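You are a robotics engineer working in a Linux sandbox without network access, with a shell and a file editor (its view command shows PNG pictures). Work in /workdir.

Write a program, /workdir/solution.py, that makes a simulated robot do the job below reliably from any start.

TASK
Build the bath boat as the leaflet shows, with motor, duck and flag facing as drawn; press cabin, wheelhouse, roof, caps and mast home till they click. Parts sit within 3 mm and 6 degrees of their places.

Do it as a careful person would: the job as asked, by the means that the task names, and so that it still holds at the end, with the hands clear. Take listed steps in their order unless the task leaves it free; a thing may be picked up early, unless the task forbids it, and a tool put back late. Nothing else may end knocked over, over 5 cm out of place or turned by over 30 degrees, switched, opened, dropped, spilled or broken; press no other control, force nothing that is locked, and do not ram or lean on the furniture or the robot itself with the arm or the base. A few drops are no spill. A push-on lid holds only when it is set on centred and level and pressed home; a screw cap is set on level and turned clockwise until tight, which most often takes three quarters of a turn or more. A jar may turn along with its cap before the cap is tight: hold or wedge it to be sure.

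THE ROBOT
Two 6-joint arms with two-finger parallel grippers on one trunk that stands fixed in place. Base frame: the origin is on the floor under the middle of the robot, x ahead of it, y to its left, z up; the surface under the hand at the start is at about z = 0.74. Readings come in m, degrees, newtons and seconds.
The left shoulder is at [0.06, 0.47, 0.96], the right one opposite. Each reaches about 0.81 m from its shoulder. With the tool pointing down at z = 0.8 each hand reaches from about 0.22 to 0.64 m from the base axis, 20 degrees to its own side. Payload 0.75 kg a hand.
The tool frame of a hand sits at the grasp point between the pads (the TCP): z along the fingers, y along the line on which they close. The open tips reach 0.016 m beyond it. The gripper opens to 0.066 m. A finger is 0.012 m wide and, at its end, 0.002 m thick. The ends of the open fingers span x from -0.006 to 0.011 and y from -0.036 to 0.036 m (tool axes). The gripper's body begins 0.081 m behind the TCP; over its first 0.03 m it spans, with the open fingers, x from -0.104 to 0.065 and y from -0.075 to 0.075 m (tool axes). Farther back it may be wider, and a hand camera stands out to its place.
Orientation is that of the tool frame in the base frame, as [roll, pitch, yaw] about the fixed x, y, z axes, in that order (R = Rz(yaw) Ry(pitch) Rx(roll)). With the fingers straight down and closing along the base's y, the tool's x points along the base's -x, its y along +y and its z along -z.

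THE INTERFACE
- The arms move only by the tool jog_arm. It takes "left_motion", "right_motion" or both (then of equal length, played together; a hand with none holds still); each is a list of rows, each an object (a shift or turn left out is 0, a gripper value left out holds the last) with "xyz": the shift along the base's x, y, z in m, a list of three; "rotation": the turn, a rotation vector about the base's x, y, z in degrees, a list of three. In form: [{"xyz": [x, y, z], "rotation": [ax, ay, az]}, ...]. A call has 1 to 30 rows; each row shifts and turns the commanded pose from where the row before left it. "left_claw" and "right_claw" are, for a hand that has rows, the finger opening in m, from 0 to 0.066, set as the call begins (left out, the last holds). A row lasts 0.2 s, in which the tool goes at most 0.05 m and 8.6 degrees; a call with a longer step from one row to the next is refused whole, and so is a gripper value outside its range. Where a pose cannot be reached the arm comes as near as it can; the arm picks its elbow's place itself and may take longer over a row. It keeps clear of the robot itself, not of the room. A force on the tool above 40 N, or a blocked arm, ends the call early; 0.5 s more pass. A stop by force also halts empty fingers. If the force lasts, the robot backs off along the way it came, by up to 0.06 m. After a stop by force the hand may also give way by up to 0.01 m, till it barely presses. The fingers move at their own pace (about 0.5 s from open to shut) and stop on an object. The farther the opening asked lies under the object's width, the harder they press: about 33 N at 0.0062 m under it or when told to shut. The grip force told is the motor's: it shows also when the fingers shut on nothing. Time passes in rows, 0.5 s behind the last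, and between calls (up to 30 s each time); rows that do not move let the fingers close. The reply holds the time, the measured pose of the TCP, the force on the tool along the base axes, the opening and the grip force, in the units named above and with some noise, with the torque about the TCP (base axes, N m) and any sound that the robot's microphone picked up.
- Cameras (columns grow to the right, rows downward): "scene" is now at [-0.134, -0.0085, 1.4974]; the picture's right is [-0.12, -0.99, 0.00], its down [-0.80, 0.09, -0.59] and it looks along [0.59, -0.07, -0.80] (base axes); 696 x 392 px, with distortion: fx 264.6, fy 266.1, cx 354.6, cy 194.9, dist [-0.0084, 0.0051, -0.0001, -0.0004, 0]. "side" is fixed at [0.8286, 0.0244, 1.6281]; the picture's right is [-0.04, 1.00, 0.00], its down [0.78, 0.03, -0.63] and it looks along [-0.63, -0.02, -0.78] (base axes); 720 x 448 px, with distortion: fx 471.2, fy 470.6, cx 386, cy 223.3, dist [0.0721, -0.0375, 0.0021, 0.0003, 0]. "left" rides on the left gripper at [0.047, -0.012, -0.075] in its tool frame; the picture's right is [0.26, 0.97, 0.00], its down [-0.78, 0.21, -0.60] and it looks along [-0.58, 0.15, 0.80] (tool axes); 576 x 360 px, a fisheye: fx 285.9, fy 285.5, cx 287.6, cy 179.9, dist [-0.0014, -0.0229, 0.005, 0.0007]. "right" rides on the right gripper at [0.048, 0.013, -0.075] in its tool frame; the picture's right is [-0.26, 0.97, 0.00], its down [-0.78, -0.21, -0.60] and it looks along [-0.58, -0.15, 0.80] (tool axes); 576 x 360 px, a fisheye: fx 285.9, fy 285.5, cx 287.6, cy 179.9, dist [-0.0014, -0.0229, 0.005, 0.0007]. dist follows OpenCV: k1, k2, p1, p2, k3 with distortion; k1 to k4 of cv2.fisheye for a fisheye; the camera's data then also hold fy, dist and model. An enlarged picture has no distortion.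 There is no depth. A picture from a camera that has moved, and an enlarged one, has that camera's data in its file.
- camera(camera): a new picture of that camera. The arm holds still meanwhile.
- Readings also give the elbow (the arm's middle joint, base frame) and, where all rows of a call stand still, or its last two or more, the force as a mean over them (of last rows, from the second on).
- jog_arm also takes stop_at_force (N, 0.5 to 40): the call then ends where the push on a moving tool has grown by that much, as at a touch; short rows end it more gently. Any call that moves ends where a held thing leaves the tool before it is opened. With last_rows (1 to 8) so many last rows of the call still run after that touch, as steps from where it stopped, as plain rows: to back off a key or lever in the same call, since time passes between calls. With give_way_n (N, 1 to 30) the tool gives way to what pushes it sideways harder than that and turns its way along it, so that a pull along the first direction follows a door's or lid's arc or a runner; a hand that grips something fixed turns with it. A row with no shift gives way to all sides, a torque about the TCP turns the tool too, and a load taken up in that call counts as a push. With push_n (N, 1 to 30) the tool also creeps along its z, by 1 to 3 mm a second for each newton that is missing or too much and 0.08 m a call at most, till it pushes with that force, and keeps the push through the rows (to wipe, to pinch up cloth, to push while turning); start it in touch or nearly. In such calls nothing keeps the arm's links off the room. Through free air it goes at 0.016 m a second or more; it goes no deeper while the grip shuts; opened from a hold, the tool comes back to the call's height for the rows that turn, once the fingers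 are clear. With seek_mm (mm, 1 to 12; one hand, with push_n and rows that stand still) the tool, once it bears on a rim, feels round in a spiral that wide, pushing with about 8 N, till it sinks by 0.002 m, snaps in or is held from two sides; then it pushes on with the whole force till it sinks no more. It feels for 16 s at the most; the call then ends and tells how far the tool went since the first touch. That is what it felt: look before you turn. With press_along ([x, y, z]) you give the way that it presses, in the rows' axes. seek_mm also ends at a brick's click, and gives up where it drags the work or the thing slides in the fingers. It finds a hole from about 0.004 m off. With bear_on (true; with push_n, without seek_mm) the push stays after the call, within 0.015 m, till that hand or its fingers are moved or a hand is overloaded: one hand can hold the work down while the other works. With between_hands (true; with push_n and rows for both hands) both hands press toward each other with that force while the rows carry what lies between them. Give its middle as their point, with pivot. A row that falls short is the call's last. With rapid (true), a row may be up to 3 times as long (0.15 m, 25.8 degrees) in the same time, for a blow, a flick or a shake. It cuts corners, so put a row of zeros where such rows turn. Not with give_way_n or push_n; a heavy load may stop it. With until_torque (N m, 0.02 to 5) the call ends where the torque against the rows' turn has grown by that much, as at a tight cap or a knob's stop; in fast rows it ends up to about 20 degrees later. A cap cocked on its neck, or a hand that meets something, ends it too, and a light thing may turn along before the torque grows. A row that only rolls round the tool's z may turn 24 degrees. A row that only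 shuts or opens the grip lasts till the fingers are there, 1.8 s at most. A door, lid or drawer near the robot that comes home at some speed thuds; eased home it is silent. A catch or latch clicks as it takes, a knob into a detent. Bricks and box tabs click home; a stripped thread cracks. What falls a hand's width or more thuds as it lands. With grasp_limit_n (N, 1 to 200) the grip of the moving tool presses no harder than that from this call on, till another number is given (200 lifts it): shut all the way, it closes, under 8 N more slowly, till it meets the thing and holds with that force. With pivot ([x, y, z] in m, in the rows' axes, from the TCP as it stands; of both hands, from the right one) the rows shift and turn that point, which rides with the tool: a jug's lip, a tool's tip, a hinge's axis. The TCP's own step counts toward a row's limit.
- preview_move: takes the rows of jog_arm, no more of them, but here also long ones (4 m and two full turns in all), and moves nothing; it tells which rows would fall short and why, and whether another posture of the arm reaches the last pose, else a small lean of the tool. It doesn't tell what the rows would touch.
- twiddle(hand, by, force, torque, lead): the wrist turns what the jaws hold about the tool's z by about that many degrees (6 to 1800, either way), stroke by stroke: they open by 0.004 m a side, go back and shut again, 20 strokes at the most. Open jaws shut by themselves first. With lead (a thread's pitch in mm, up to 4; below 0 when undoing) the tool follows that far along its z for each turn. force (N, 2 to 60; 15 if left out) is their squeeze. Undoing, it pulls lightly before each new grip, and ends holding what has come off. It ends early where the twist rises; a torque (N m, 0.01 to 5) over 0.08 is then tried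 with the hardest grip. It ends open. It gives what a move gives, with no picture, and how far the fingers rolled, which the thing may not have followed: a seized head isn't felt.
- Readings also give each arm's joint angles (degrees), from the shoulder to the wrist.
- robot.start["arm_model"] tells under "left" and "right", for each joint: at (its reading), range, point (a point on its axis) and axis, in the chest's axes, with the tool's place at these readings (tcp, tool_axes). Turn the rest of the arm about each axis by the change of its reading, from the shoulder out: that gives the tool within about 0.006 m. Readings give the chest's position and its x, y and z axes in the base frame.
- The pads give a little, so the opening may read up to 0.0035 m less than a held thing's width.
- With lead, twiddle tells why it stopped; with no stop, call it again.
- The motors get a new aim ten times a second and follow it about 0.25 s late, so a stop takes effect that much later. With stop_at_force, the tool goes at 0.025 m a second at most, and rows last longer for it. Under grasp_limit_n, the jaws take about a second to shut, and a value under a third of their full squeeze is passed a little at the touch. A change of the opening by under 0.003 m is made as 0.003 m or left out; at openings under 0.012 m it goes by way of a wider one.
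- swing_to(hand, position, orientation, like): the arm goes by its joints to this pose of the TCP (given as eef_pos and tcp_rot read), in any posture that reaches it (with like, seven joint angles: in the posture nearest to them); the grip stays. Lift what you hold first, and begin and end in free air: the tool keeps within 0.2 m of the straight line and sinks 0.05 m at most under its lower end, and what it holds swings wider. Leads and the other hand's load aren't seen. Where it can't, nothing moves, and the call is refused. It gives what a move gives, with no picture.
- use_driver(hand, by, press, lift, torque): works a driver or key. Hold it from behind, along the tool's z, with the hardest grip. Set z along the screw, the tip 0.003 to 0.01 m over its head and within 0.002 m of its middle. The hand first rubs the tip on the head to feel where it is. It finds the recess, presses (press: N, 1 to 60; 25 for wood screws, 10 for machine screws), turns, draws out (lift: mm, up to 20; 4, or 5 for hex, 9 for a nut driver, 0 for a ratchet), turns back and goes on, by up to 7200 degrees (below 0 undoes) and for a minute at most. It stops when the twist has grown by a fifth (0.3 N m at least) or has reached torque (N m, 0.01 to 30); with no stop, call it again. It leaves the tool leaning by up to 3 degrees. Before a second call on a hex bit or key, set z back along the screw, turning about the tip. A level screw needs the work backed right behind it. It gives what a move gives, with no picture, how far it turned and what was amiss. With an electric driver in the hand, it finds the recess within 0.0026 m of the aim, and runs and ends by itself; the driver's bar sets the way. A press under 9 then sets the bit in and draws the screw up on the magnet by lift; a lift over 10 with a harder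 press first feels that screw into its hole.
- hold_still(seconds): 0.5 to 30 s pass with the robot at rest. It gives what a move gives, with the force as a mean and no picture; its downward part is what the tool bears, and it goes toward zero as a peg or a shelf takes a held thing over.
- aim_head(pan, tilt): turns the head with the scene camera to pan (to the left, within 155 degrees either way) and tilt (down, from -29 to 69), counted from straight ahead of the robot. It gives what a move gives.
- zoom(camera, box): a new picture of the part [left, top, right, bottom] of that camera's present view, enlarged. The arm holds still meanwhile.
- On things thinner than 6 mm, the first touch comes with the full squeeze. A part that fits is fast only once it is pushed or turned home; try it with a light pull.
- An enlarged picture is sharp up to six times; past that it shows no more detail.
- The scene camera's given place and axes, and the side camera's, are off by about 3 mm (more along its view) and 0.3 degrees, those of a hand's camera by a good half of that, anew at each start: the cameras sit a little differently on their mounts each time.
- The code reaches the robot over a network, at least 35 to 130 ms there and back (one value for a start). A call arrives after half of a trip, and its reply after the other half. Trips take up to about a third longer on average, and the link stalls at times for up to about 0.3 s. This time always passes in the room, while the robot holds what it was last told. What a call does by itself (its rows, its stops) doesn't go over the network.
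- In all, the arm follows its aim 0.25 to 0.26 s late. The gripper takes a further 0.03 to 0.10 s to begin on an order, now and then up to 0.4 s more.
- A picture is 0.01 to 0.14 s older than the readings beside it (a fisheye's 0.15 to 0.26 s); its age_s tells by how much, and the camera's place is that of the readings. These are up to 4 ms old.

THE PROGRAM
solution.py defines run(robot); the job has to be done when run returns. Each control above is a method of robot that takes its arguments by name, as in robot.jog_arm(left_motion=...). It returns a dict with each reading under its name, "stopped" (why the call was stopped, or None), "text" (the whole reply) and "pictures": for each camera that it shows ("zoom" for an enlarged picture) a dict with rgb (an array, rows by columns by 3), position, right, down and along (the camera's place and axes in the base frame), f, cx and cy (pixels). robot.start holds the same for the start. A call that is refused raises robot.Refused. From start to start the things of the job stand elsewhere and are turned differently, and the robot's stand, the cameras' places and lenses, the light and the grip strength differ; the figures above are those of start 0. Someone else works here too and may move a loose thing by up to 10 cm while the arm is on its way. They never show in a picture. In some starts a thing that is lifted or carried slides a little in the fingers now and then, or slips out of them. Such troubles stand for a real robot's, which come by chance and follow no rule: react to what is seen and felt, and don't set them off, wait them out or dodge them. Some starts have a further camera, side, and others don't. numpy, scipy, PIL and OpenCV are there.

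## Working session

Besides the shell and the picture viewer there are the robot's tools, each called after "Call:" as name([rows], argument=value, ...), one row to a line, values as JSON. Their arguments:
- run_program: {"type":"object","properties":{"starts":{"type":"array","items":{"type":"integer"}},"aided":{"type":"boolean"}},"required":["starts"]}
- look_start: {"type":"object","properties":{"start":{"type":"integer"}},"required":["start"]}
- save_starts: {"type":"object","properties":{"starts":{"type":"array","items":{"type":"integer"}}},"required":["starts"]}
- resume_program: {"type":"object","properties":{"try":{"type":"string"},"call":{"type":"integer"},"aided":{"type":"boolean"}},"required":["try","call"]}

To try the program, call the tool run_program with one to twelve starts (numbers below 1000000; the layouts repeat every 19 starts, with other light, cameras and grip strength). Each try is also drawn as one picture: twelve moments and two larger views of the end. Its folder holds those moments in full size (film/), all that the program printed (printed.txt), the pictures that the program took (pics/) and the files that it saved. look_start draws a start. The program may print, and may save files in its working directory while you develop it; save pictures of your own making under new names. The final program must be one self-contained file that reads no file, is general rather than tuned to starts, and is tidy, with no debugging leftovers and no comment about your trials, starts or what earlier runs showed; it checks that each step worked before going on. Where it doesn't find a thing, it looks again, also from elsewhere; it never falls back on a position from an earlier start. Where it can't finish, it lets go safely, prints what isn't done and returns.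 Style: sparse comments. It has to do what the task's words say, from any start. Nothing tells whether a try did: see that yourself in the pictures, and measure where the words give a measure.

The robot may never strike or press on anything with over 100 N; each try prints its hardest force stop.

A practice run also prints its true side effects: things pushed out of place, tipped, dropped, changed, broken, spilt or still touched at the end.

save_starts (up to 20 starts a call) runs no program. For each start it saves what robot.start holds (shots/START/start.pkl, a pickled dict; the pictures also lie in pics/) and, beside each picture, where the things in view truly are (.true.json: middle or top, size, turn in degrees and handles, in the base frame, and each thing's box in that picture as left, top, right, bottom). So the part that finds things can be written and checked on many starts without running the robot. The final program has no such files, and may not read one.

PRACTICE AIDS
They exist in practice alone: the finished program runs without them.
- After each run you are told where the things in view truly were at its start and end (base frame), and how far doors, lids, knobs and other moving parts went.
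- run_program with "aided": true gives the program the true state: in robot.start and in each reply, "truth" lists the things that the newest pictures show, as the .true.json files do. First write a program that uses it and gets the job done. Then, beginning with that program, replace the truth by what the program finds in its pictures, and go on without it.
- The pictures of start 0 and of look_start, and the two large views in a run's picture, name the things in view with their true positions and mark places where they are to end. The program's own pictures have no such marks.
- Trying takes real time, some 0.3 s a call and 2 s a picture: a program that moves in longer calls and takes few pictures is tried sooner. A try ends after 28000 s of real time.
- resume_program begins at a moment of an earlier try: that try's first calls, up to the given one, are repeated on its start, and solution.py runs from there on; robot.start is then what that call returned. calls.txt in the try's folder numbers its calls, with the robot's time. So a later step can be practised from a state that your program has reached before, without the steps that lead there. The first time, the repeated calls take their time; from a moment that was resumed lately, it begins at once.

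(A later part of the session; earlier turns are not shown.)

```bash
cd /workdir && cat src/o_eyes.py && cat src/m_plan.py
```

```text
# ---------------------------------------------------------------- keeping track of the things

SEARCH_ORDER = (HULL, DECK, WHEEL, CABIN, ROOF, MOTOR, CAP, CAP, RING, DUCK, MAST, WHEELHOUSE, FUNNEL, FUNNEL, BALLAST)


def model_doubt(sight, size):
    """How far a fit may be off for the shapes being a little wrong: most along the line of sight."""
    along, shape = np.outer(unit(sight), unit(sight)), 0.12 * MM / size
    shift = (0.1 * MM + 0.001 * norm(sight)) ** 2 * np.eye(3) + (norm(sight) * (0.002 + shape)) ** 2 * along
    return block_diag(shift, (0.1 * DEG + shape) ** 2 * np.eye(3))


def in_line(view, body, others):
    """Those of the others that may hide part of a body."""
    eye = view.T[:3, 3]
    sight, size = middle(*body) - eye, body[0].radius
    hiding = []
    for shape, T in others:
        other = middle(shape, T) - eye
        cones = sum(math.asin(min(1, r / norm(v))) for r, v in ((size, sight), (shape.radius, other)))
        if shape in FINGERS.values() or (angle(sight, other) < cones and norm(other) - shape.radius < norm(sight) + size):
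            hiding.append((shape, T))
    return hiding


def visible_share(view, bodies, hiding):
    uv, z = view.project(apply(bodies[0][1], surface(bodies[0][0], 6)))
    inside = float((view.holds(uv) & (z > 0.02)).mean())
    if inside < 0.03:
        return 0.0
    alone, amid = (len(Drawing(view, bodies + others, len(bodies), 40).inside(9999)[0]) for others in ([], hiding))
    return inside * amid / max(alone, 1)


def convincing(fit):
    return fit.length >= 30 and fit.edges > 0.3 and (fit.score > 0.36 or fit.edges > 0.35)


def refuted(fit):
    return fit.length >= 30 and fit.edges < (0.24 if fit.paint < -0.8 else 0.15)


class Bench:
    """The two arms and the things on the table, as far as the cameras have shown them."""

    def __init__(self, robot):
        self.robot, self.belief = robot, Belief()
        self.arms = [Arm(robot, self.belief, name) for name in ("left", "right")]
        self.things = [Thing(self.belief, kind) for kind in SEARCH_ORDER]
        self.hull, self.furniture, self.boards = self.things[0], [(STAND, np.eye(4))], []
        self.caution, self.given_up, self.uneasy = 20, [], False

    @property
    def fixtures(self):
        return self.furniture + [board.body for board in self.boards]

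    def bodies(self, *without):
        held = [arm.held for arm in self.arms]
        return self.fixtures + [t.body for t in self.things if t.placed and t not in without and t not in held]

    def relief(self, *without):
        return Relief(self.bodies(*without))

    def group(self, thing):
        """A thing and all that is built firmly onto it; the deck has play on its posts."""
        firm = [t for t in self.things if t.parent is thing and t.built and t.kind is not DECK]
        return [thing] + [member for t in firm for member in self.group(t)]

    def inside(self, P):
        return self.between_boards.find_simplex(P[..., :2]) >= 0

    def park(self, arm):
        if not arm.parked:
            goal = pose([0.25, 0.46 * arm.side, 1.08], DOWN)
            arm.fly(goal, self.relief() if self.boards else Relief([(STAND, np.eye(4)), (UNSEEN, np.eye(4))]), self.caution)
            arm.parked = True

    def fly(self, arm, goal, descent=0.0):
        self.park(self.arms[arm is self.arms[0]])
        arm.fly(goal, self.relief(), self.caution, descent)

    def overview(self):
        """A sharp picture of the table from the head, with the arms out of the way."""
        for arm in self.arms:
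            self.park(arm)
        self.robot.aim_head(pan=0, tilt=52)
        whole = View(self.robot.camera(camera="scene")["pictures"]["scene"])
        uv = whole.project(np.array(list(itertools.product((0.18, 0.72), (-0.62, 0.62), (0.74, 0.8)))))[0]
        tile = whole.size // 6
        low, high = np.maximum(uv.min(0), 0), np.minimum(uv.max(0), whole.size) - tile
        xs, ys = (np.linspace(a, b, math.ceil((b - a) / (n - 3)) + 1).astype(int) for a, b, n in zip(low, high, tile))
        boxes = [[int(v) for v in (x, y, x + tile[0], y + tile[1])] for y in ys for x in xs]
        return View(stitched([self.robot.zoom(camera="scene", box=box)["pictures"]["zoom"] for box in boxes]))

    def survey(self):
        view = self.overview()
        self.search(view, self.hull, region(0.17, 0.56, -0.62, 0.62))
        for kind, side in zip(BOARDS, (1, -1)):
            fit = find(view, kind, self.bodies(), region(0.17, 0.5, *sorted((0.1 * side, 0.55 * side))), 3)
            if fit is None or fit.edges < 0.2:
                raise Trouble("the parts boards are not in sight")
            self.boards.append(Thing(self.belief, kind))
            self.boards[-1].reset(pose([*fit.T[:2, 3], TABLE], rz(heading(fit.T))), doubts(4, 0.1, 0.02, 1))
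        self.centre = np.mean([board.T[:3, 3] for board in self.boards], 0)
        self.between_boards = Delaunay(np.vstack([apply(board.T, board.shape.convex)[:, :2] for board in self.boards]))
        for kind, offset in ((LEAFLET, (0.3, 0, 0)), (TRAY, (0.29, 0.4, 0)), (TRAY, (0.29, -0.4, 0))):
            T = fit_near(view, kind, self.centre + offset, self.bodies()).T
            self.furniture.append((kind.shape, pose([*T[:2, 3], TABLE], rz(heading(T)))))
        for thing in self.things:
            if not thing.known:
                self.search(view, thing, self.near_boards(0.0))

    def near_boards(self, more):
        x, y, _ = self.centre
        return region(max(0.17, x - 0.14 - more), x + 0.21 + more, y - 0.53 - more, y + 0.53 + more)

    def search(self, view, thing, allowed, least=0.4):
        others = [t.body for t in self.things if t.known and t is not thing and not t.rides_on(thing)]
        others += [finger.body for arm in self.arms for finger in arm.fingers]
        kind, load = thing.kind, [t for t in self.things if t.rides_on(thing)]
        if load:
            kind = Kind(kind.name, merged([(t.shape, inv(thing.T) @ t.T) for t in [thing, *load]]), kind.paint, kind.grips)
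        fit = find(view, kind, self.fixtures + others, allowed, wrong=thing.wrong)
        if fit and fit.score > least and fit.edges > 0.25:
            self.put_at(thing, fit.T)
        elif fit and fit.score > (thing.hunch[0] if thing.hunch else 0.25):
            thing.hunch = fit.score, fit.T

    def put_at(self, thing, T):
        if thing is self.hull:
            thing.reset(pose([*T[:2, 3], TABLE], rz(heading(T))), doubts(5, 3, 0.5, 3))
        else:
            thing.reset(T, doubts(5, 4, 6, 6))
        thing.known = thing.placed = True
        thing.rested = thing.sure = False
        thing.hunch, thing.facing = None, 0.0
        self.rest(thing)

    def lose(self, thing):
        if not thing.sure:
            thing.wrong.append(thing.middle)
        thing.hand_over(None)
        thing.known = False

    def rest(self, thing):
        """Takes in that a loose thing touches the ground and does not sink into it."""
        if thing.parent:
            return
        margin = 0.001
        if self.boards:
            H = min(self.boards, key=lambda board: norm(board.middle - thing.middle)).relative_to(thing)[:2]
            margin += math.sqrt(np.diag(H @ self.belief.P @ H.T).max())
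        if not thing.rested:
            self.settle(thing, margin)
        points = apply(thing.T, thing.shape.convex)
        sunk = (ground(points, self.fixtures, -2 * margin) - points[:, 2]).max()
        if sunk > 0.0012:
            thing.loosen(doubts(0.3, 0.5, 1, 0) * (sunk / MM) ** 2)
            self.belief.observe(thing.relative_to(None)[2:3], np.array([sunk]), [0.3 * MM])

    def settle(self, thing, margin):
        """A thing lies flat where it can; else its lowest point is on the ground. Boards' edges are known within margin."""
        T, H, P = thing.T, thing.relative_to(None), self.belief.P
        points = apply(T, thing.shape.convex)
        heights = np.array([ground(points, self.fixtures, grown) for grown in (-margin, margin)])
        flat = levelled(thing.kind, -T[2, :3])
        upright = abs(flat[2]) > 0.5
        axes = np.array([unit(np.cross(T[:3, 2], EZ))] if thing.kind.rolls and not upright else [EX, EY])
        turn = axes @ rotvec(align(T[:3, :3] @ flat, -EZ))
        wobble = math.sqrt(np.diag(axes @ H[3:] @ P @ H[3:].T @ axes.T).max())
        even = np.ptp(heights) == 0 or thing is self.hull
        lies_flat = norm(turn) < 15 * DEG if even else norm(turn) < 2.5 * DEG and wobble < 1.2 * DEG
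        if lies_flat and (upright or thing.kind not in (DUCK, MAST)):
            height = TABLE if thing is self.hull else heights.max()
            rise = height + ((thing.shape.convex - thing.shape.middle) @ flat).max() - thing.middle[2]
            rows, residual = np.vstack([H[2], axes @ H[3:]]), np.r_[rise, turn]
            spread = np.array([0.25 * MM] + [0.1 * DEG + 0.1 * MM / thing.shape.radius] * len(axes))
        elif even or (wobble < 2 * DEG and norm(turn) > 4 * DEG):
            k = points[:, 2].argmin()
            if np.ptp(heights[:, k]) > 0 and points[k, 2] > TABLE + 0.004:
                return
            rows = (lever(points[k] - thing.middle) @ H)[2:3]
            residual, spread = heights[:1, k] - points[k, 2], np.array([0.5 * MM + wobble * thing.shape.radius / 2])
        else:
            return
        if np.all(residual ** 2 < 12 * (np.diag(rows @ P @ rows.T) + 4 * spread ** 2)):
            self.belief.observe(rows, residual, spread)
            thing.rested = len(rows) > 1 or wobble < DEG

    def track(self, view, camera, group, hiding, beat=0.0):
        """Fits a rigid group to a hand's picture and, if that convinces, takes it into the belief."""
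        rough = None
        while True:
            view.T, bodies = camera.T, [t.body for t in group]
            others = in_line(view, bodies[0], [t.body for t in hiding])
            centre = middle(*bodies[0])
            H = lever(centre) @ (group[0].jacobian() - camera.jacobian())
            doubt = H @ self.belief.P @ H.T + model_doubt(centre - view.T[:3, 3], bodies[0][0].radius)
            outline = Drawing(view, bodies + others, len(bodies), 60).outline(60)
            if len(outline.P) < 12:
                return rough
            J = sensitivity(view, *outline.locate(view), centre)
            reach, guess = 6 if rough else 2.5 * math.sqrt(np.percentile(((J @ doubt) * J).sum(1), 80)), None
            if reach > 16:
                small = view.reduced(min(reach / 16, 8))
                guess = best_shift(small, bodies, others, 18)[1][0][1]
                reach = min(reach, 4 * view.f / small.f + 6)
            fit = Fit(view, bodies, doubt, others, max(reach, 6), guess)
            fit.taken = convincing(fit) and fit.edges > beat and fit.change @ fit.prior @ fit.change < 60
            if not fit.taken:
                return rough or fit
            final = rough or (guess is None and norm(fit.change[:3]) < 2 * MM and norm(fit.change[3:]) < 2 * DEG)
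            self.belief.absorb(H, doubt, fit, final)
            if final:
                return fit
            rough = fit

    def hiding(self, arm, group):
        elsewhere = [other.held for other in self.arms if other is not arm]
        return arm.fingers + [t for t in self.things if t.known and t not in group + elsewhere]

    def look(self, arm, *focus):
        """Takes a picture with a hand's camera and follows up the things in it. Returns those that were recognised."""
        self.view = view = arm.photo()
        eye, seen = view.T[:3, 3], []
        if not arm.held and arm.width > 0.06 and self.caution:
            self.track(view, arm.camera, arm.fingers, [])
        near = [t for t in self.things if t.known and norm(t.middle - eye) < 0.3 + t.shape.radius
                and (t in focus or not t.parent or (t.kind is DECK and t.built))]
        for thing in sorted(near, key=lambda t: (t.parent is not None, t in focus and t is not self.hull,
                                                 -t.shape.radius / norm(t.middle - eye))):
            if thing.known and self.follow_up(view, arm, thing, thing in focus):
                seen.append(thing)
                self.rest(thing)
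        for board in self.boards if seen and self.caution else ():
            if norm(board.middle - eye) < 0.35:
                self.track(view, arm.camera, [board], self.hiding(arm, []))
        for thing in seen:
            self.rest(thing)
        return seen

    def follow_up(self, view, arm, thing, wanted):
        """Brings a thing's pose up to date; one that is plainly not there counts as lost."""
        view.T, group = arm.camera.T, self.group(thing)
        hiding = self.hiding(arm, group)
        share = visible_share(view, [t.body for t in group], in_line(view, thing.body, [t.body for t in hiding]))
        fit = share > (0.04 if wanted or thing is self.hull else 0.5) and self.track(view, arm.camera, group, hiding)
        if not fit:
            return False
        plain = share > (0.25 if wanted or thing is self.hull else 0.75)
        if not fit.taken and (wanted or (plain and (refuted(fit) or convincing(fit)))):
            fit = self.find_again(view, arm, thing, fit) or fit
        thing.doubted = plain and not fit.taken and refuted(fit)
        if thing.doubted and not thing.built and thing is not arm.held:
            self.lose(thing)
        if fit.taken and share > 0.7 and not thing.built:
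            if wanted or not thing.sure:
                self.check_twins(view, arm, thing, fit.others)
            if thing.kind is DUCK:
                self.check_facing(view, arm, thing, fit.others)
        return fit.taken

    def find_again(self, view, arm, thing, first):
        """Looks more widely round the place where a thing was expected."""
        group, held = self.group(thing), thing is arm.held
        hiding, beat = self.hiding(arm, group), 0.0 if convincing(first) else first.edges + 0.08
        if thing is self.hull:
            strays = [] if held else [doubts(6, 0.3, 0.3, 3), doubts(20, 0.3, 0.3, 10)]
        elif held:
            strays = [np.diag(np.square([4 * MM, MM, 4 * MM, 4 * DEG, 14 * DEG, 4 * DEG]))]
        else:
            strays = [doubts(1.5, 0.5, 0.5, 3) if thing.built else doubts(4, 3, 5, 8)]
        for doubt in strays:
            before = self.belief.P.copy()
            thing.loosen(doubt)
            fit = self.track(view, arm.camera, group, hiding, beat)
            if fit and fit.taken:
                thing.rested = False
                return fit
            self.belief.P = before
        if thing is self.hull or thing.built:
            return None
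        view.T, others = arm.camera.T, [t.body for t in hiding]
        if held:
            fit = fit_in_hand(view, thing.body, arm.tool.T, first.others)
            if convincing(fit) and fit.edges > first.edges + 0.12:
                return self.turn_to(view, arm, thing, fit.T)
        else:
            fit = fit_near(view, thing.kind, thing.middle, self.fixtures + others)
< truncated lines 292-330 >
...f
        return T[cost.argmin()], cost.min()

    def tour(self, more=0.0):
        """Each hand looks over its side of the table, which also tells how it truly sits."""
        spots = ((0.0, 0.0, 1.0), (0.1, 0.2, 2.6), (0.1, 0.42, 0.8), (-0.04, 0.4, -1.2), (-0.04, 0.2, 0.0))
        for arm in self.arms:
            for x, y, turn in spots:
                target = self.centre + [x, y * arm.side, 0] if y or not self.hull.known else self.hull.middle
                T, cost = self.vantage(arm, target, 0.27, -turn * arm.side)
                if np.isfinite(cost) and not arm.held:
                    self.fly(arm, T)
                    arm.grip(WIDE)
                    self.look(arm)
                    for thing in self.things:
                        if not thing.known:
                            self.view.T = arm.camera.T
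                            self.search(self.view, thing, self.near_boards(more), 0.55)
                    if more and all(t.known for t in self.things):
                        return

    def review(self, view):
        """Loose parts that the head's picture does not show at their places count as lost."""
        standing = [t for t in self.things if t.known and not any(t is arm.held for arm in self.arms)]
        for thing in standing:
            if not thing.parent and thing is not self.hull:
                others = in_line(view, thing.body, [t.body for t in standing if t is not thing]) + self.furniture[:1]
                guess = best_shift(view.reduced(1.5), [thing.body], others, 12)[1][0][1]
                fit = Fit(view, [thing.body], doubts(8, 2, 3, 4), others, 6, guess)
                if fit.score < 0.36 and visible_share(view, [thing.body], others) > 0.6:
                    self.lose(thing)

    def locate(self, *wanted):
        """Looks for lost things from the head and, if one of the wanted is still missing, with the hands."""
        lost = [t for t in self.things if not t.known]
        if self.uneasy or any(t in wanted or t not in self.given_up for t in lost):
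            view, self.uneasy = self.overview(), False
            self.review(view)
            lost = [t for t in self.things if not t.known]
            for thing in lost:
                self.search(view, thing, self.near_boards(0.1))
        if not all(t.known for t in wanted):
            self.tour(0.1)
        for thing in lost:
            if not thing.known and thing.hunch:
                self.put_at(thing, thing.hunch[1])
        self.given_up = [t for t in lost if not t.known]
        for thing in wanted:
            if not thing.known:
                thing.wrong = []
                raise Trouble(f"the {thing.name} is not in sight")


# ---------------------------------------------------------------- planning

PINCH = 3.8 * MM
EXTRA_MOVE = 2.5


@functools.lru_cache(None)
def surface(shape, spacing):
    """Points all over a shape, about so many mm apart."""
    points = []
    for a, b, c, d in shape.points[shape.quads]:
        u, v = (np.linspace(0, 1, int(max(norm(p), norm(q)) / (spacing * MM)) + 2)[:, None]
                for p, q in ((b - a, c - d), (d - a, c - b)))
        points.append(((a + u * (b - a)) + v[:, None] * ((d + u * (c - d)) - (a + u * (b - a)))).reshape(-1, 3))
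    points = np.vstack(points)
    return points[np.unique(np.round(points / (0.8 * spacing * MM)), axis=0, return_index=True)[1]]


def finger_points(spacing, z0, z1):
    P = surface(FINGERS[1], spacing)
    P = P[(P[:, 2] > z0 * MM) & (P[:, 2] < z1 * MM)]
    return np.vstack([P, P * [1, -1, 1]]), np.repeat([EY, -EY], len(P), 0)


def placed(T, P, shifts=0):
    """Points of the tool's frame for many tool poses."""
    return (P + shifts) @ T[:, :3, :3].transpose(0, 2, 1) + T[:, None, :3, 3]


TIPS, SHANKS = finger_points(3, -6, 17), finger_points(7, -82, -6)


def housing_points(side):
    return np.vstack([surface(shape, 16) for shape in (*HOUSING, LENS[side])])


class Relief:
    """The height of everything that stands on the table, on a millimetre grid."""
    CORNER = np.array([0.0, -0.8])

    def __init__(self, bodies):
        self.bodies, self.maps = bodies, {0: np.full((1600, 850), TABLE, np.float32)}
        quads = np.vstack([apply(T, s.points)[s.quads[s.normals @ T[2, :3] > -0.05]] for s, T in bodies])
        corners = np.round((quads[..., :2] - self.CORNER) / MM * 16).astype(np.int32)
        tops = quads[..., 2].max(1)
        for i in np.argsort(tops):
            cv2.fillConvexPoly(self.maps[0], corners[i], tops[i], shift=4)

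    def grown(self, mm):
        if mm not in self.maps:
            side = 2 * int(0.7 * mm) + 1
            disc = cv2.getStructuringElement(cv2.MORPH_CROSS, (2 * mm + 2 - side,) * 2)
            self.maps[mm] = cv2.dilate(cv2.dilate(self.maps[0], np.ones((side, side))), disc)
        return self.maps[mm]

    def cells(self, P):
        x, y = ((P[..., k] - self.CORNER[k]) / MM + 0.5 for k in (0, 1))
        return y.astype(int).clip(0, 1599) * 850 + x.astype(int).clip(0, 849)

    def clearance(self, P, *margins):
        """How high each set of points stays over the relief when that is grown sideways by each margin."""
        cells = self.cells(P)
        return [(P[..., 2] - self.grown(mm).take(cells)).min(-1) for mm in margins]

    def flat_round(self):
        """For each cell, how far level ground reaches on all sides."""
        height = self.maps[0]
        flat = (self.grown(1) - height < 0.002) & (height < BOARD_TOP + 0.002)
        return cv2.distanceTransform(flat.astype(np.uint8), cv2.DIST_L2, 3) * MM


class Grasps:
    """All the ways to pinch a kind of part in which the hand stays clear of it: tool poses in the part's frame."""

    def __init__(self, kind):
        rows = []
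        for grip, flip, a, depth in itertools.product(kind.grips, (1, -1), range(0, 360, 10), (12.5, 9.5)):
            y = flip * grip.axis
            z = rot(grip.axis * a * DEG) @ (-EZ if abs(y[2]) < 0.5 else -unit(grip.point))
            R = np.c_[np.cross(y, z), y, z]
            beak_hidden = (1 - R[0, 0]) / 2 * (kind is DUCK)
            rows.append((pose(grip.point - R @ [PINCH, 0, depth * MM], R), grip.width, grip.builds,
                         grip.cost + 0.25 * (depth > 11) + 1.5 * beak_hidden, depth * MM))
        T, width, builds, cost, depth = (np.array(column) for column in zip(*rows))
        play = np.minimum(0.005, (0.066 - width) / 2)
        ok = np.array([self.clear(kind, *row) for row in zip(T, width, play)])
        self.T, self.width, self.builds, self.cost, self.depth, self.play = (
            column[ok] for column in (T, width, builds, cost, depth, play))

    def with_one_more(self, like, T):
        more = copy.copy(self)
        for name, column in vars(self).items():
            setattr(more, name, np.concatenate([column, [T if name == "T" else column[like]]]))
        return more

    @staticmethod
    def clear(kind, T, width, play):
        x, y, z = apply(inv(T), surface(kind.shape, 2.5)).T / MM
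        near = (z < 17) & (np.abs(y) > width / MM / 2 + 0.4)
        x0, x1, inner, outer = (np.interp(z[near], FINGER[:, 0], FINGER[:, k]) for k in range(1, 5))
        out = np.abs(y[near]) - width / MM / 2
        touches = (x[near] > x0 - 1) & (x[near] < x1 + 1) & (out > inner + 0.4 + 1.6 * (kind is HULL))
        return z.min() > -60 and not np.any(touches & (out < outer + play / MM + 1))


grasps_of = functools.lru_cache(None)(Grasps)


def beyond(value, start, scale):
    return np.maximum((value - start) / scale, 0) ** 2


def posture_cost(tool, T):
    q, kin = tool.joints_for(T), tool.kin
    bend = q[:, 2] - kin.crook + min(0, tool.offsets[2])
    pitch = q[:, 4] + min(0, tool.offsets[4])
    ok = np.all((q > kin.low + 7 * DEG) & (q < kin.high - 7 * DEG), 1) & (np.abs(q[:, 0]) < 120 * DEG)
    ok &= (bend > 22 * DEG) & (pitch > 15 * DEG) & (np.abs(q[:, 3]) < 150 * DEG)
    cost = (0.8 * beyond(bend, 45 * DEG, -23 * DEG) + 0.6 * beyond(pitch, 35 * DEG, -15 * DEG)
            + 0.3 * beyond(np.abs(q[:, 3]), 0, 90 * DEG) + 0.2 * beyond(np.abs(q[:, 5]), 90 * DEG, 90 * DEG))
    return np.where(ok, cost, np.inf)


def room_cost(relief, side, T, width, play):
    """Infinite where the hand would touch something, else the more the tighter it is."""
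    wide = (width / 2 + play)[:, None, None]
    tips = np.concatenate([placed(T, TIPS[0], TIPS[1] * w) for w in (wide, width[:, None, None] / 2)], 1)
    tips = relief.clearance(tips, 2, 4, 9)
    shanks = relief.clearance(placed(T, SHANKS[0], SHANKS[1] * wide), 4, 7, 13)
    housing = relief.clearance(placed(T, housing_points(side)), 10, 15, 24)
    tight = [(a < least) | (b < 2 * least) | (c < over) for a, b, c, least, over in
             zip(tips, shanks, housing, (0.0008, 0.001, 0.002), (0.005, 0.009, 0.016))]
    return np.where(tight[0], np.inf, 1.5 * tight[1] + 0.3 * tight[2])


def grasp_costs(arm, grasps, poses, relief, lift=0.03, seated=False, wanted=True):
    """What it costs an arm to hold a part at each of these poses with each grasp."""
    poses = np.array(poses)
    lean = np.arccos(-(poses[:, 2, :3] @ grasps.T[:, :3, 2].T).clip(-1, 1))
    slope = np.arcsin(np.abs(poses[:, 2, :3] @ grasps.T[:, :3, 1].T).clip(0, 1))
    i, j = np.nonzero((lean < 62 * DEG) & (slope < 28 * DEG) & wanted & (grasps.builds | (not seated)))
    T = poses[i] @ grasps.T[j]
    cost = np.maximum(posture_cost(arm.tool, T), posture_cost(arm.tool, pose(lift * EZ) @ T))
    cost += (5 if seated else 1) * beyond(lean[i, j], 0, 45 * DEG) + beyond(slope[i, j], 0, 20 * DEG) + grasps.cost[j]
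    open_ones = np.flatnonzero(np.isfinite(cost))
    for k in np.array_split(open_ones, len(open_ones) // 300 + 1):
        cost[k] += room_cost(relief, arm.side, T[k], grasps.width[j[k]], grasps.play[j[k]])
    table = np.full(lean.shape, np.inf)
    table[i, j] = cost
    return table


class Move:
    def __init__(self, arm, grasps, index, goal, final, cost):
        self.arm, self.index, self.goal, self.final, self.cost = arm, index, goal, final, cost
        self.grasp, self.width = grasps.T[index], grasps.width[index]
        self.opening = self.width + 2 * grasps.play[index]
        self.pinch = np.array([PINCH, 0, grasps.depth[index]])


def plan(arms, kind, start, goals, relief, stops=(), entry=0.0, seated=False, goal_costs=0.0, hold=None, shunned=()):
    """The first move on the cheapest way from the start to one of the goals, maybe by way of stops, or None.

    hold: the move whose grasp is already made. shunned: moves that went wrong."""
    grasps = grasps_of(kind)
    if hold:
        actual = inv(hold.arm.held.local)
        slid = gap(actual, grasps.T[hold.index])[:3]
        grasps = grasps.with_one_more(hold.index, shifted(actual, unit(slid) * min(norm(slid), 0.003)))
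    n = len(grasps.T)

    def costs(poses, wanted=True, **more):
        wanted = np.broadcast_to(wanted, n * len(arms)).reshape(-1, n)
        return np.hstack([grasp_costs(arm, grasps, poses, relief, wanted=w, **more) for arm, w in zip(arms, wanted)])

    if hold:
        first = np.where(np.arange(n * len(arms)) == n * arms.index(hold.arm) + n - 1, 0, np.inf)
    else:
        first = costs([start])[0]
    if np.isinf(first).all():
        return None
    alike = np.zeros((len(arms), n))
    for move in shunned:
        alike[arms.index(move.arm)] += 1.5 * ((grasps.T[:, :3, :3] * move.grasp[:3, :3]).sum((1, 2)) > 2.6)
    last = costs(goals, True if len(stops) else np.isfinite(first), lift=entry + 0.02, seated=seated)
    tables, places = [last + np.reshape(goal_costs, (-1, 1)) + alike.ravel()], [goals]
    if len(stops):
        between = costs(stops)
        for _ in range(2):
            tables.append(between + (between + tables[-1].min(0)).min(1)[:, None] + EXTRA_MOVE)
            places.append(stops)
    totals = [table + first + (0 if hold else alike.ravel()) for table in tables]
    k = int(np.argmin([total.min() for total in totals]))
    i, j = np.unravel_index(totals[k].argmin(), totals[k].shape)
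    if np.isinf(totals[k][i, j]):
        return None
    move = Move(arms[j // n], grasps, j % n, places[k][i], k == 0, totals[k][i, j])
    move.index = hold.index if hold else move.index
    return move


def levelled(kind, down):
    """The nearest direction that points down when a part lies flat."""
    ways = [EZ, -EZ] + ([unit(down * [1, 1, 0])] if kind.rolls else [EX, -EX, EY, -EY])
    return max(ways, key=lambda way: way @ down)


def resting(shape, down, yaw, spot):
    R = rz(yaw) @ align(down, -EZ)
    return pose([*(spot - R @ shape.middle)[:2], spot[2] - (shape.convex @ R[2]).min()], R)


def free_spots(arms, relief, inside, radius, count=4):
    """Level, open places on the table for setting a part down, some for each arm."""
    P = np.dstack(np.meshgrid(np.arange(0.24, 0.6, 0.01), np.arange(-0.6, 0.6, 0.01), [0.0])).reshape(-1, 3)
    P = P[inside(P)]
    cells = relief.cells(P)
    P[:, 2] = relief.maps[0].take(cells)
    low = relief.maps[0] < BOARD_TOP + 0.003
    room = cv2.distanceTransform(low.astype(np.uint8), cv2.DIST_L2, 3).take(cells) * MM
    level_enough = relief.flat_round().take(cells) > radius + 0.008
    spots = []
    for arm in arms:
        reach = np.linalg.norm((P - arm.kin.shoulder)[:, :2], axis=1)
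        cost = beyond(room - radius, 0.07, -0.035) + beyond(reach, 0.42, 0.08) + beyond(reach, 0.34, -0.08)
        cost[~level_enough | (reach > 0.62)] = np.inf
        for _ in range(count):
            if np.isfinite(cost).any():
                spots.append(P[cost.argmin()])
                cost[np.linalg.norm(P - spots[-1], axis=1) < 0.06] = np.inf
    return spots


def on_hull(seat):
    mate = next((s for s in STEPS if s.kind is seat.mate), None)
    return on_hull(mate) @ seat.local if mate else seat.local


def berths(arms, hull, parts, relief, inside):
    """Poses of the hull on the bare table, with what it costs to build there, best first."""
    grid = itertools.product(np.arange(0.27, 0.46, 0.015), np.arange(-0.12, 0.121, 0.015), range(0, 360, 15))
    poses = np.array([hull] + [pose([x, y, TABLE], rz(a * DEG)) for x, y, a in grid])
    outline = surface(HULL.shape, 8)
    outline = placed(poses, outline[outline[:, 2] < 0.014] * [1, 1, 0] + 0.004 * EZ)
    near, fair, wide = (c > 0 for c in relief.clearance(outline, 8, 20, 35))
    cost = np.where(near & inside(outline).all(1), 1.5 * ~fair + 0.7 * ~wide, np.inf)
    cost[0] = min(cost[0], 2.2)
    for seat in STEPS:
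        part = next(T for kind, T in parts if kind is seat.kind)
        shoulder = min((arm.kin.shoulder for arm in arms), key=lambda p: norm(p - part[:3, 3]))
        wrist = (poses @ on_hull(seat))[:, :3, 3] + (seat.entry + 0.03 + arms[0].kin.hand) * EZ
        cost += beyond(np.linalg.norm(wrist - shoulder, axis=1), 0.545, 0.04) + beyond(wrist[:, 0], 0.29, -0.05)
    cost[1:] += EXTRA_MOVE
    best = np.argsort(cost)[:60]
    best = best[np.isfinite(cost[best])]
    return poses[best], cost[best], best == 0
```

```bash
cd /workdir && cat hooks.py exp/all.py eng.py duck.py; cat src/l_belief.py
```

```text
# ---- dev hooks
import pickle, time, traceback, os
from PIL import Image
np.set_printoptions(precision=2, suppress=True, linewidth=220)
LOG = open("log.txt", "w")
STATE = dict(n=0, calls=0, fits=[], reply=None)
def log(*a): print(f"[{STATE['calls']}]", *a, file=LOG, flush=True)
class Proxy:
    def __init__(s, robot): s._r = robot; s.start = robot.start; s.Refused = robot.Refused
    def __getattr__(s, name):
        f = getattr(s._r, name)
        def call(**k):
            STATE['calls'] += 1
            r = f(**k); STATE['reply'] = r
            if name == 'jog_arm':
                known = ('time_s', 'left_', 'right_', 'chest', 'head pan', 'left joints', 'right joints')
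                extra = [l for l in r['text'].split('\n') if not l.startswith(known)]
                if extra or r['stopped']: log('   TEXT', r['stopped'], extra)
            return r
        return call
def wrap_method(cls, name, after=None, before=None):
    old = getattr(cls, name)
    def new(self, *a, **k):
        if before: before(self, *a, **k)
        r = old(self, *a, **k)
        if after: after(self, r, *a, **k)
        return r
    setattr(cls, name, new)
def mmdeg(d): return np.round(d[:3] / MM, 1).tolist(), np.round(d[3:] / DEG, 1).tolist()
def after_follow(s, r, path, pace=0.04, touching=False):
    e = gap(s.kin.forward(path[-1]), s.kin.forward(s.tool.q))
    log(f"  {s.name[0]} go p{np.round(s.tool.T[:3, 3], 4).tolist()} off", *mmdeg(e), 'F', np.round(s.force).astype(int).tolist(), f'w{s.width * 1000:.1f}',
        'T' * touching, 'q', np.round(s.tool.q / DEG).astype(int).tolist() if pace > .02 else ''.join('-0+'[int(round(t)) + 1] for t in s.taken))
wrap_method(Arm, 'follow', after_follow)
SENDS = []
def before_send(s, orders, **k): STATE['pre'] = (s.order, s.tool.q, s.sag, time.process_time())
def after_send(s, r, orders, **k): SENDS.append(dict(arm=s.name, call=STATE['calls'], pre=STATE['pre'], orders=np.array(orders), q=s.tool.q, force=s.force, t=STATE['reply']['time_s'], held=s.held and s.held.name, opts=k, want=STATE.pop('want', None)))
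wrap_method(Arm, 'send', after_send, before_send)
wrap_method(Arm, 'follow', None, lambda s, path, pace=0.04, touching=False: STATE.update(want=(path[-1], touching, pace)))
wrap_method(Arm, 'grip', lambda s, r, w: log(f"  {s.name[0]} grip {w * 1000:.1f} -> {s.width * 1000:.1f} F", np.round(s.force).astype(int).tolist(), STATE['reply'][s.name + '_finger_force']))
def after_track(s, fit, view, camera, group, hiding, beat=0):
    if fit is None: return
    name = getattr(group[0], 'name', 'fingers')
    STATE['fits'].append((name, fit, view.project(fit.outline.P)[0] if False else fit.outline.locate(fit.drawing.view)[1] * view.f / fit.drawing.view.f, group))
    log(f"    fit {name:12} {'ok ' if fit.taken else 'BAD'} e{fit.edges:.2f} p{fit.paint:.1f} n{fit.length} m{fit.change @ fit.prior @ fit.change:.0f}", *mmdeg(fit.change))
wrap_method(Bench, 'track', after_track)
def before_look(s, arm, *focus):
    STATE['fits'] = []; STATE['n'] += 1; log(f"  LOOK {STATE['n']} {arm.name[0]}", [t.name for t in focus])
    STATE['t0'] = time.process_time()
TRUE = {'hull': 'toy boat hull', 'motor': 'clockwork motor', 'ballast': 'ballast weight', 'paddle wheel': 'paddle wheel', 'cabin': 'boat cabin', 'deck': 'upper deck', 'duck': 'duck captain', 'wheelhouse': 'wheelhouse', 'roof': 'wheelhouse roof', 'funnel': 'boat funnel', 'cap': 'funnel cap', 'life ring': 'toy life ring', 'mast': 'flag mast'}
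def after_look(s, seen, arm, *focus):
    view = s.view; view.T = arm.camera.T
    im = np.ascontiguousarray(view.rgb).copy()
    im = cv2.resize(im, None, fx=1.5, fy=1.5, interpolation=cv2.INTER_CUBIC)
    taken = {id(g[0]): f.taken for _, f, _, g in STATE['fits']}
    items = [t for t in s.things if t.known and t is not s.arms[arm is s.arms[0]].held] + arm.fingers
    for t in items:
        if visible_share(view, [t.body], []) == 0: continue
        o = Drawing(view, [t.body] + in_line(view, t.body, [u.body for u in items if u is not t]), 1, 200).outline(120)
        col = {True: (0, 255, 0), False: (255, 0, 0), None: (0, 255, 255)}[taken.get(id(t))]
        for p in (view.project(o.P)[0] + .5) * 1.5 - .5:
            cv2.circle(im, (int(p[0] * 16), int(p[1] * 16)), 10, col, -1, cv2.LINE_AA, 4)
    cv2.putText(im, f"{STATE['n']} {arm.name} call {STATE['calls']}", (3, 16), 0, 0.6, (255, 255, 0), 2)
    Image.fromarray(im).save(f"look{STATE['n']:03d}.jpg", quality=88)
    pickle.dump(dict(T=view.T, f=view.f, centre=view.centre, arm=arm.name, width=arm.width, tool=arm.tool.T, q=arm.tool.q, call=STATE['calls'],
                     jpg=cv2.imencode('.png', view.rgb)[1], truth=STATE['reply'].get('truth'), held=arm.held and s.things.index(arm.held),
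                     things=[(t.name, t.T, t.known, t.built) for t in s.things]), open(f"look{STATE['n']:03d}.pkl", 'wb'))
    tr = STATE['reply'].get('truth') or []
    for t in set(focus) & set(seen):
        c = [u for u in tr if u['name'] == TRUE[t.name]]
        H = t.relative_to(arm.tool); sd = np.sqrt(np.diag(H @ s.belief.P @ H.T))
        u = min(c, key=lambda u: norm(u['centre'] - t.middle)) if c else None
        log(f"    = {t.name} at", np.round(t.middle, 4).tolist(), f"yaw {heading(t.T) / DEG:.1f} tilt {angle(t.T[:3, 2], EZ) / DEG:.1f} sd", *mmdeg(sd),
            *(['true', u['centre'], u['yaw'], u['tilt']] if u else []))
    if s.caution: log('    offsets', arm.tool.offsets / DEG, 'cam', *mmdeg(gap(arm.mount, arm.camera.local)), f"cpu {time.process_time() - STATE['t0']:.1f}")
wrap_method(Bench, 'look', after_look, before_look)
wrap_method(Bench, 'search', lambda s, r, view, t, *a: log('  search', t.name, t.known, np.round(t.middle, 3).tolist(), f"tilt {angle(t.T[:3, 2], EZ) / DEG:.0f}"))
wrap_method(Bench, 'find_again', lambda s, r, view, arm, t, first: log('    find_again', t.name, bool(r and r.taken)))
wrap_method(Bench, 'lose', None, lambda s, t: log('LOSE', t.name))
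wrap_method(Bench, 'turn_to', None, lambda s, v, a, t, T: log('    turn_to', t.name, *mmdeg(gap(t.T, T))))
def after_overview(s, view): Image.fromarray(view.rgb).save(f"over{STATE['calls']:04d}.jpg", quality=85)
wrap_method(Bench, 'overview', after_overview)
_trouble = Trouble.__init__
def trouble_init(s, *a): log('TROUBLE', *a); _trouble(s, *a)
Trouble.__init__ = trouble_init
def after_plan(s, m, part, seat):
    if not m: return log('NOPLAN', part.name)
    log(f"PLAN {part.name} {m.arm.name} final {m.final} cost {m.cost:.1f} lean {angle((part.T @ m.grasp)[:3, 2], -EZ) / DEG:.0f}->{angle((m.goal @ m.grasp)[:3, 2], -EZ) / DEG:.0f} w{m.width * 1000:.0f} goal", np.round(m.goal[:3, 3], 3).tolist(), 'hold' * bool(s.hold), f't {STATE["reply"]["time_s"] if "time_s" in STATE["reply"] else 0}')
if 'Builder' in globals():
    wrap_method(Builder, 'next_move', after_plan)
    wrap_method(Builder, 'pick', None, lambda s, p, m: log('PICK', p.name))
    wrap_method(Builder, 'insert', lambda s, r, p, *a: log('PUT done, snapped', p.snapped), lambda s, p, m, seat: log('PUT', p.name))
    wrap_method(Builder, 'set_down', None, lambda s, p, m: log('SETDOWN', p.name))
    wrap_method(Builder, 'let_go', None, lambda s: log('LETGO'))
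    wrap_method(Builder, 'dragged', None, lambda s, pl: log('  DRAG', np.round(pl.offset / MM, 1).tolist()))
    wrap_method(Builder, 'sits', lambda s, r, p, seat: log('SITS', p.name, r, *mmdeg(s.misfit(p, seat))))
    wrap_method(Builder, 'install', lambda s, r, seat: STATE.setdefault('done', []).append(seat.kind.name))
    wrap_method(Placing, '__init__', lambda s, r, *a: STATE.update(placing=s))
    wrap_method(Builder, 'release', None, lambda s, pl: (log(f'  RELEASE at {pl.height * 1000:.1f}'), STATE.update(placing=None)))
    def hh(s): return f"h {STATE['placing'].height * 1000:.1f}" if STATE.get('placing') and s.held else ''
    def lateral(s): return mmdeg(np.r_[STATE['placing'].offset, s.miss(*STATE['placing'].aim(0), s.tool.q)[0][3:]])
    def after_steer(s, r, goal, point=np.zeros(3), *a, **k):
        if r: log('      miss', *mmdeg(s.miss(goal, point, s.tool.q)[0]), hh(s))
    wrap_method(Arm, 'steer', after_steer)
    wrap_method(Arm, 'press', lambda s, r, f: log(f'  press {f}', np.round(s.force, 1).tolist(), hh(s), lateral(s), f'w{s.width * 1000:.1f}', 'CLICK' * s.clicked))
    wrap_method(Arm, 'shake', lambda s, r, p, f: log(f'  shake {f}', np.round(s.force).tolist(), hh(s), lateral(s), 'CLICK' * s.clicked))
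    wrap_method(Builder, 'engage', lambda s, r, pl: log('  ENGAGED aside', pl.aside / MM), lambda s, pl: log(f'  ENGAGE entry {pl.entry * 1000:.1f}'))
    # checkpoints
    import io
    def singletons():
        d = {}
        for n, v in globals().items():
            if isinstance(v, (Kind, Shape, type)) : d[n] = v
            if isinstance(v, Kind): d[n + '.shape'] = v.shape
        for i, v in enumerate(BOARDS): d[f'B{i}'] = v; d[f'B{i}.shape'] = v.shape
        return d
    def save_state(s, name):
        ids = {id(v): n for n, v in singletons().items()}; ids[id(s.robot)] = 'robot'
        class P(pickle.Pickler):
            def persistent_id(self, o): return ids.get(id(o))
        view, s.view = getattr(s, 'view', None), None
        with open(name, 'wb') as f: P(f).dump((s, STATE['calls'], STATE['n'], STATE.get('step')))
        s.view = view
    def load_state(name, robot):
        d = singletons(); d['robot'] = robot
        class U(pickle.Unpickler):
            def persistent_load(self, n): return d[n]
        s, STATE['calls'], STATE['n'], STATE['step'] = U(open(name, 'rb')).load()
        return s
    def before_install(s, seat):
        STATE['step'] = STEPS.index(seat); log(f"STEP {STATE['step']} {seat.kind.name} call {STATE['calls']}")
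        try: save_state(s, f"ck{STATE['step']:02d}.pkl")
        except Exception as e: log('no checkpoint', repr(e))
    wrap_method(Builder, 'install', None, before_install)
    def after_held(s, r, arm, part, mate=None):
        if arm.held and STATE.get('placing'): log('    in hand', *mmdeg(gap(inv(s.hold.grasp), arm.held.local)), 'offset', np.round(STATE['placing'].offset / MM, 1).tolist(), f"tilt {STATE['placing'].tilt / DEG:.1f}")
    wrap_method(Builder, 'inspect', after_held)
for extra in globals().get('MORE_HOOKS', []): extra()
_run = run
def run(robot):
    t0 = time.time()
    try: _run(Proxy(robot))
    except Exception: log(traceback.format_exc()); print(traceback.format_exc()[-700:])
    pickle.dump(SENDS, open('sends.pkl', 'wb'))
    print(f"done {len(STATE.get('done', []))} calls {STATE['calls']} looks {STATE['n']} real {time.time() - t0:.0f}s cpu {time.process_time():.0f}s")
def build(self):
    self.survey(); self.tour(); self.caution = 0; self.berth()
    for seat in STEPS:
        try: self.install(seat)
        except Trouble as t:
            print("FAILED", t)
            if self.hold or seat.kind in (CABIN, DECK): raise
Builder.build=build
import glob,sys,re,numpy as np
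for kind in sys.argv[2:]:
  for run in sorted(glob.glob(f'runs/{sys.argv[1]}_start*')):
    cur=None;s='';on=False
    for l in open(run+'/log.txt'):
        if run.endswith('020_start35') and l[0]=='[' and int(l[1:l.index(']')])>700: break
        m=re.search(r'\] PUT (\w[\w ]*)$',l)
        if m and 'done' not in l: cur=m[1]
        if not cur or kind not in cur: continue
        if 'ENGAGE entry' in l: on=True;s=f'{run[-2:]} {cur[:5]}:'
        if not on: continue
        m=re.search(r' go .* F \[(.*?)\] w\S+ (T?)',l)
        if m: fz=m[1].split(',')[2].strip();T=m[2]
        m=re.search(r'miss \[(.*?)\].* h ([-\d.]+)',l)
        if m: v=eval(m[1]);s+=f' {np.hypot(v[0],v[1]):.1f}/{m[2]}'+(f'({fz})' if T else '')
        m=re.search(r'shake ([\d.]+) \[(.*?)\] h ([-\d.]+) \(\[(.*?)\]',l)
        if m: v=eval(m[4]);s+=f' S{float(m[1])*1000:g}:{np.hypot(v[0],v[1]):.1f}/{m[3]}'
        if 'LOOK' in l: s+=' L'
        if 'DRAG' in l or 'TROUBLE' in l: on=False;print(s)
import pickle,glob,sys,numpy as np
for run in sorted(glob.glob(f'runs/{sys.argv[1]}_start*')):
    s=run[-2:]+': ';last=None;nb=0
    for f in sorted(glob.glob(run+'/look*.pkl')):
        d=pickle.load(open(f,'rb'));u=[u for u in d['truth'] or [] if u['name']=='duck captain'];h=[u for u in d['truth'] or [] if u['name']=='toy boat hull']
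        i=[t[0] for t in d['things']].index('duck');n,T,k,b=d['things'][i]
        if not u or not h or u[0]['centre'][2]<.8: continue
        w=lambda a:round((a+180)%360-180);by=np.degrees(np.arctan2(T[1,0],T[0,0]))
        tr=w(u[0]['yaw']-h[0]['yaw'])
        if b:
            if abs(tr-last)>1: s+=f' [{int(f[-7:-4])} {d["held"] and d["things"][d["held"]][0]} true {tr}]';last=tr
        else: s+=f' {int(f[-7:-4])}{"h"*(d["held"]==i)}:{tr}/{w(by-u[0]["yaw"]):+d}';last=tr
    print(s)


# ---------------------------------------------------------------- what is believed to be where

def lever(p):
    """Takes a motion (shift of the origin, turn) to the same motion told at the point p."""
    M = np.eye(6)
    M[:3, 3:] = -skew(p)
    return M


class Belief:
    """A Kalman filter over the errors of all frames: the arms' joints, the cameras and the things."""

    def __init__(self):
        self.frames, self.P = [], np.zeros((0, 0))

    def add(self, frame, doubt):
        self.frames.append(frame)
        self.P = block_diag(self.P, doubt)
        return slice(len(self.P) - 6, len(self.P))

    def shift(self, x):
        for frame in self.frames:
            frame.correct(x[frame.slot])

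    def observe(self, H, residual, spread):
        gain = self.P @ H.T @ np.linalg.inv(H @ self.P @ H.T + np.diag(np.square(spread)))
        self.shift(gain @ residual)
        self.narrow(gain @ H @ self.P)

    def absorb(self, H, doubt, fit, final=True):
        gain = self.P @ H.T @ np.linalg.inv(doubt)
        self.shift(gain @ fit.change)
        if final:
            self.narrow(gain @ (doubt - np.linalg.inv(fit.information + np.linalg.inv(doubt))) @ gain.T)

    def narrow(self, gained):
        self.P -= (gained + gained.T) / 2


class Frame:
    """A pose within its parent, whose error is a shift of its pivot and a turn about that, in the parent's axes."""

    def __init__(self, belief, local, doubt, parent=None, pivot=(0, 0, 0)):
        self.belief, self.local, self.parent, self.pivot = belief, local, parent, np.array(pivot, float)
        self.slot = belief.add(self, doubt)

    @property
    def T(self):
        return self.parent.T @ self.local if self.parent else self.local

    def own_jacobian(self):
        R = self.parent.T[:3, :3] if self.parent else np.eye(3)
        return lever(-apply(self.T, self.pivot)) @ block_diag(R, R)

    def jacobian(self):
        J = self.parent.jacobian() if self.parent else np.zeros((6, len(self.belief.P)))
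        J[:, self.slot] = self.own_jacobian()
        return J

    def correct(self, error):
        p = apply(self.local, self.pivot)
        self.local = pose(p + error[:3], rot(error[3:])) @ pose(-p) @ self.local

    def relative_to(self, other):
        return lever(apply(self.T, self.pivot)) @ (self.jacobian() - (other.jacobian() if other else 0))

    def loosen(self, doubt):
        self.belief.P[self.slot, self.slot] += doubt

    def reset(self, T, doubt, parent=None):
        self.parent, self.local = parent, inv(parent.T) @ T if parent else T
        P = self.belief.P
        P[self.slot], P[:, self.slot] = 0, 0
        self.loosen(doubt)

    def hand_over(self, parent):
        T, J = self.T, self.jacobian() - (parent.jacobian() if parent else 0)
        self.parent, self.local = parent, inv(parent.T) @ T if parent else T
        A = np.eye(len(self.belief.P))
        A[self.slot] = np.linalg.solve(self.own_jacobian(), J)
        self.belief.P = A @ self.belief.P @ A.T


class Tool(Frame):
    """A hand's true pose: the joint readings plus an offset each, on a base that stands a little off."""

    def __init__(self, belief, kin):
        self.kin, self.q, self.offsets = kin, np.zeros(6), np.zeros(6)
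        base = Frame(belief, np.eye(4), doubts(2, 2, 0.5, 1), pivot=kin.shoulder)
        super().__init__(belief, np.eye(4), np.diag(np.square(np.array([1, 1.2, 1.5, 2.5, 2.5, 2.5]) * DEG)), base)

    def read(self, q):
        self.loosen(np.eye(6) * (0.035 * DEG) ** 2 * norm(q - self.q) / (30 * DEG))
        self.q = q
        self.local = self.kin.forward(q + self.offsets)

    def own_jacobian(self):
        _, axes, points = self.kin.chain(self.q + self.offsets)
        axes, points = axes @ self.parent.T[:3, :3].T, apply(self.parent.T, points)
        return np.vstack([np.cross(points, axes).T, axes.T])

    def correct(self, error):
        self.offsets = self.offsets + error
        self.local = self.kin.forward(self.q + self.offsets)

    def at(self, q):
        return self.parent.T @ self.kin.forward(q + self.offsets)

    def joints_for(self, T):
        return self.kin.solve(inv(self.parent.T) @ T) - self.offsets


class Thing(Frame):
    """known: it is where it is believed to be. placed: it has been seen at all. sure: no twin pose is likelier."""

    def __init__(self, belief, kind):
        super().__init__(belief, np.eye(4), np.eye(6), pivot=kind.shape.middle)
        self.kind, self.shape, self.name = kind, kind.shape, kind.name
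        self.known = self.placed = self.sure = self.doubted = self.rested = self.built = self.snapped = False
        self.hunch, self.wrong, self.facing = None, [], 0.0

    def rides_on(self, other):
        return self.parent is other or (isinstance(self.parent, Thing) and self.parent.rides_on(other))

    def loosen(self, doubt):
        axis = self.local[:3, 2] * (self.kind.folds == 24)
        keep = block_diag(np.eye(3), np.eye(3) - np.outer(axis, axis))
        super().loosen(keep @ doubt @ keep)

    @property
    def body(self):
        return self.shape, self.T

    @property
    def middle(self):
        return middle(self.shape, self.T)
```

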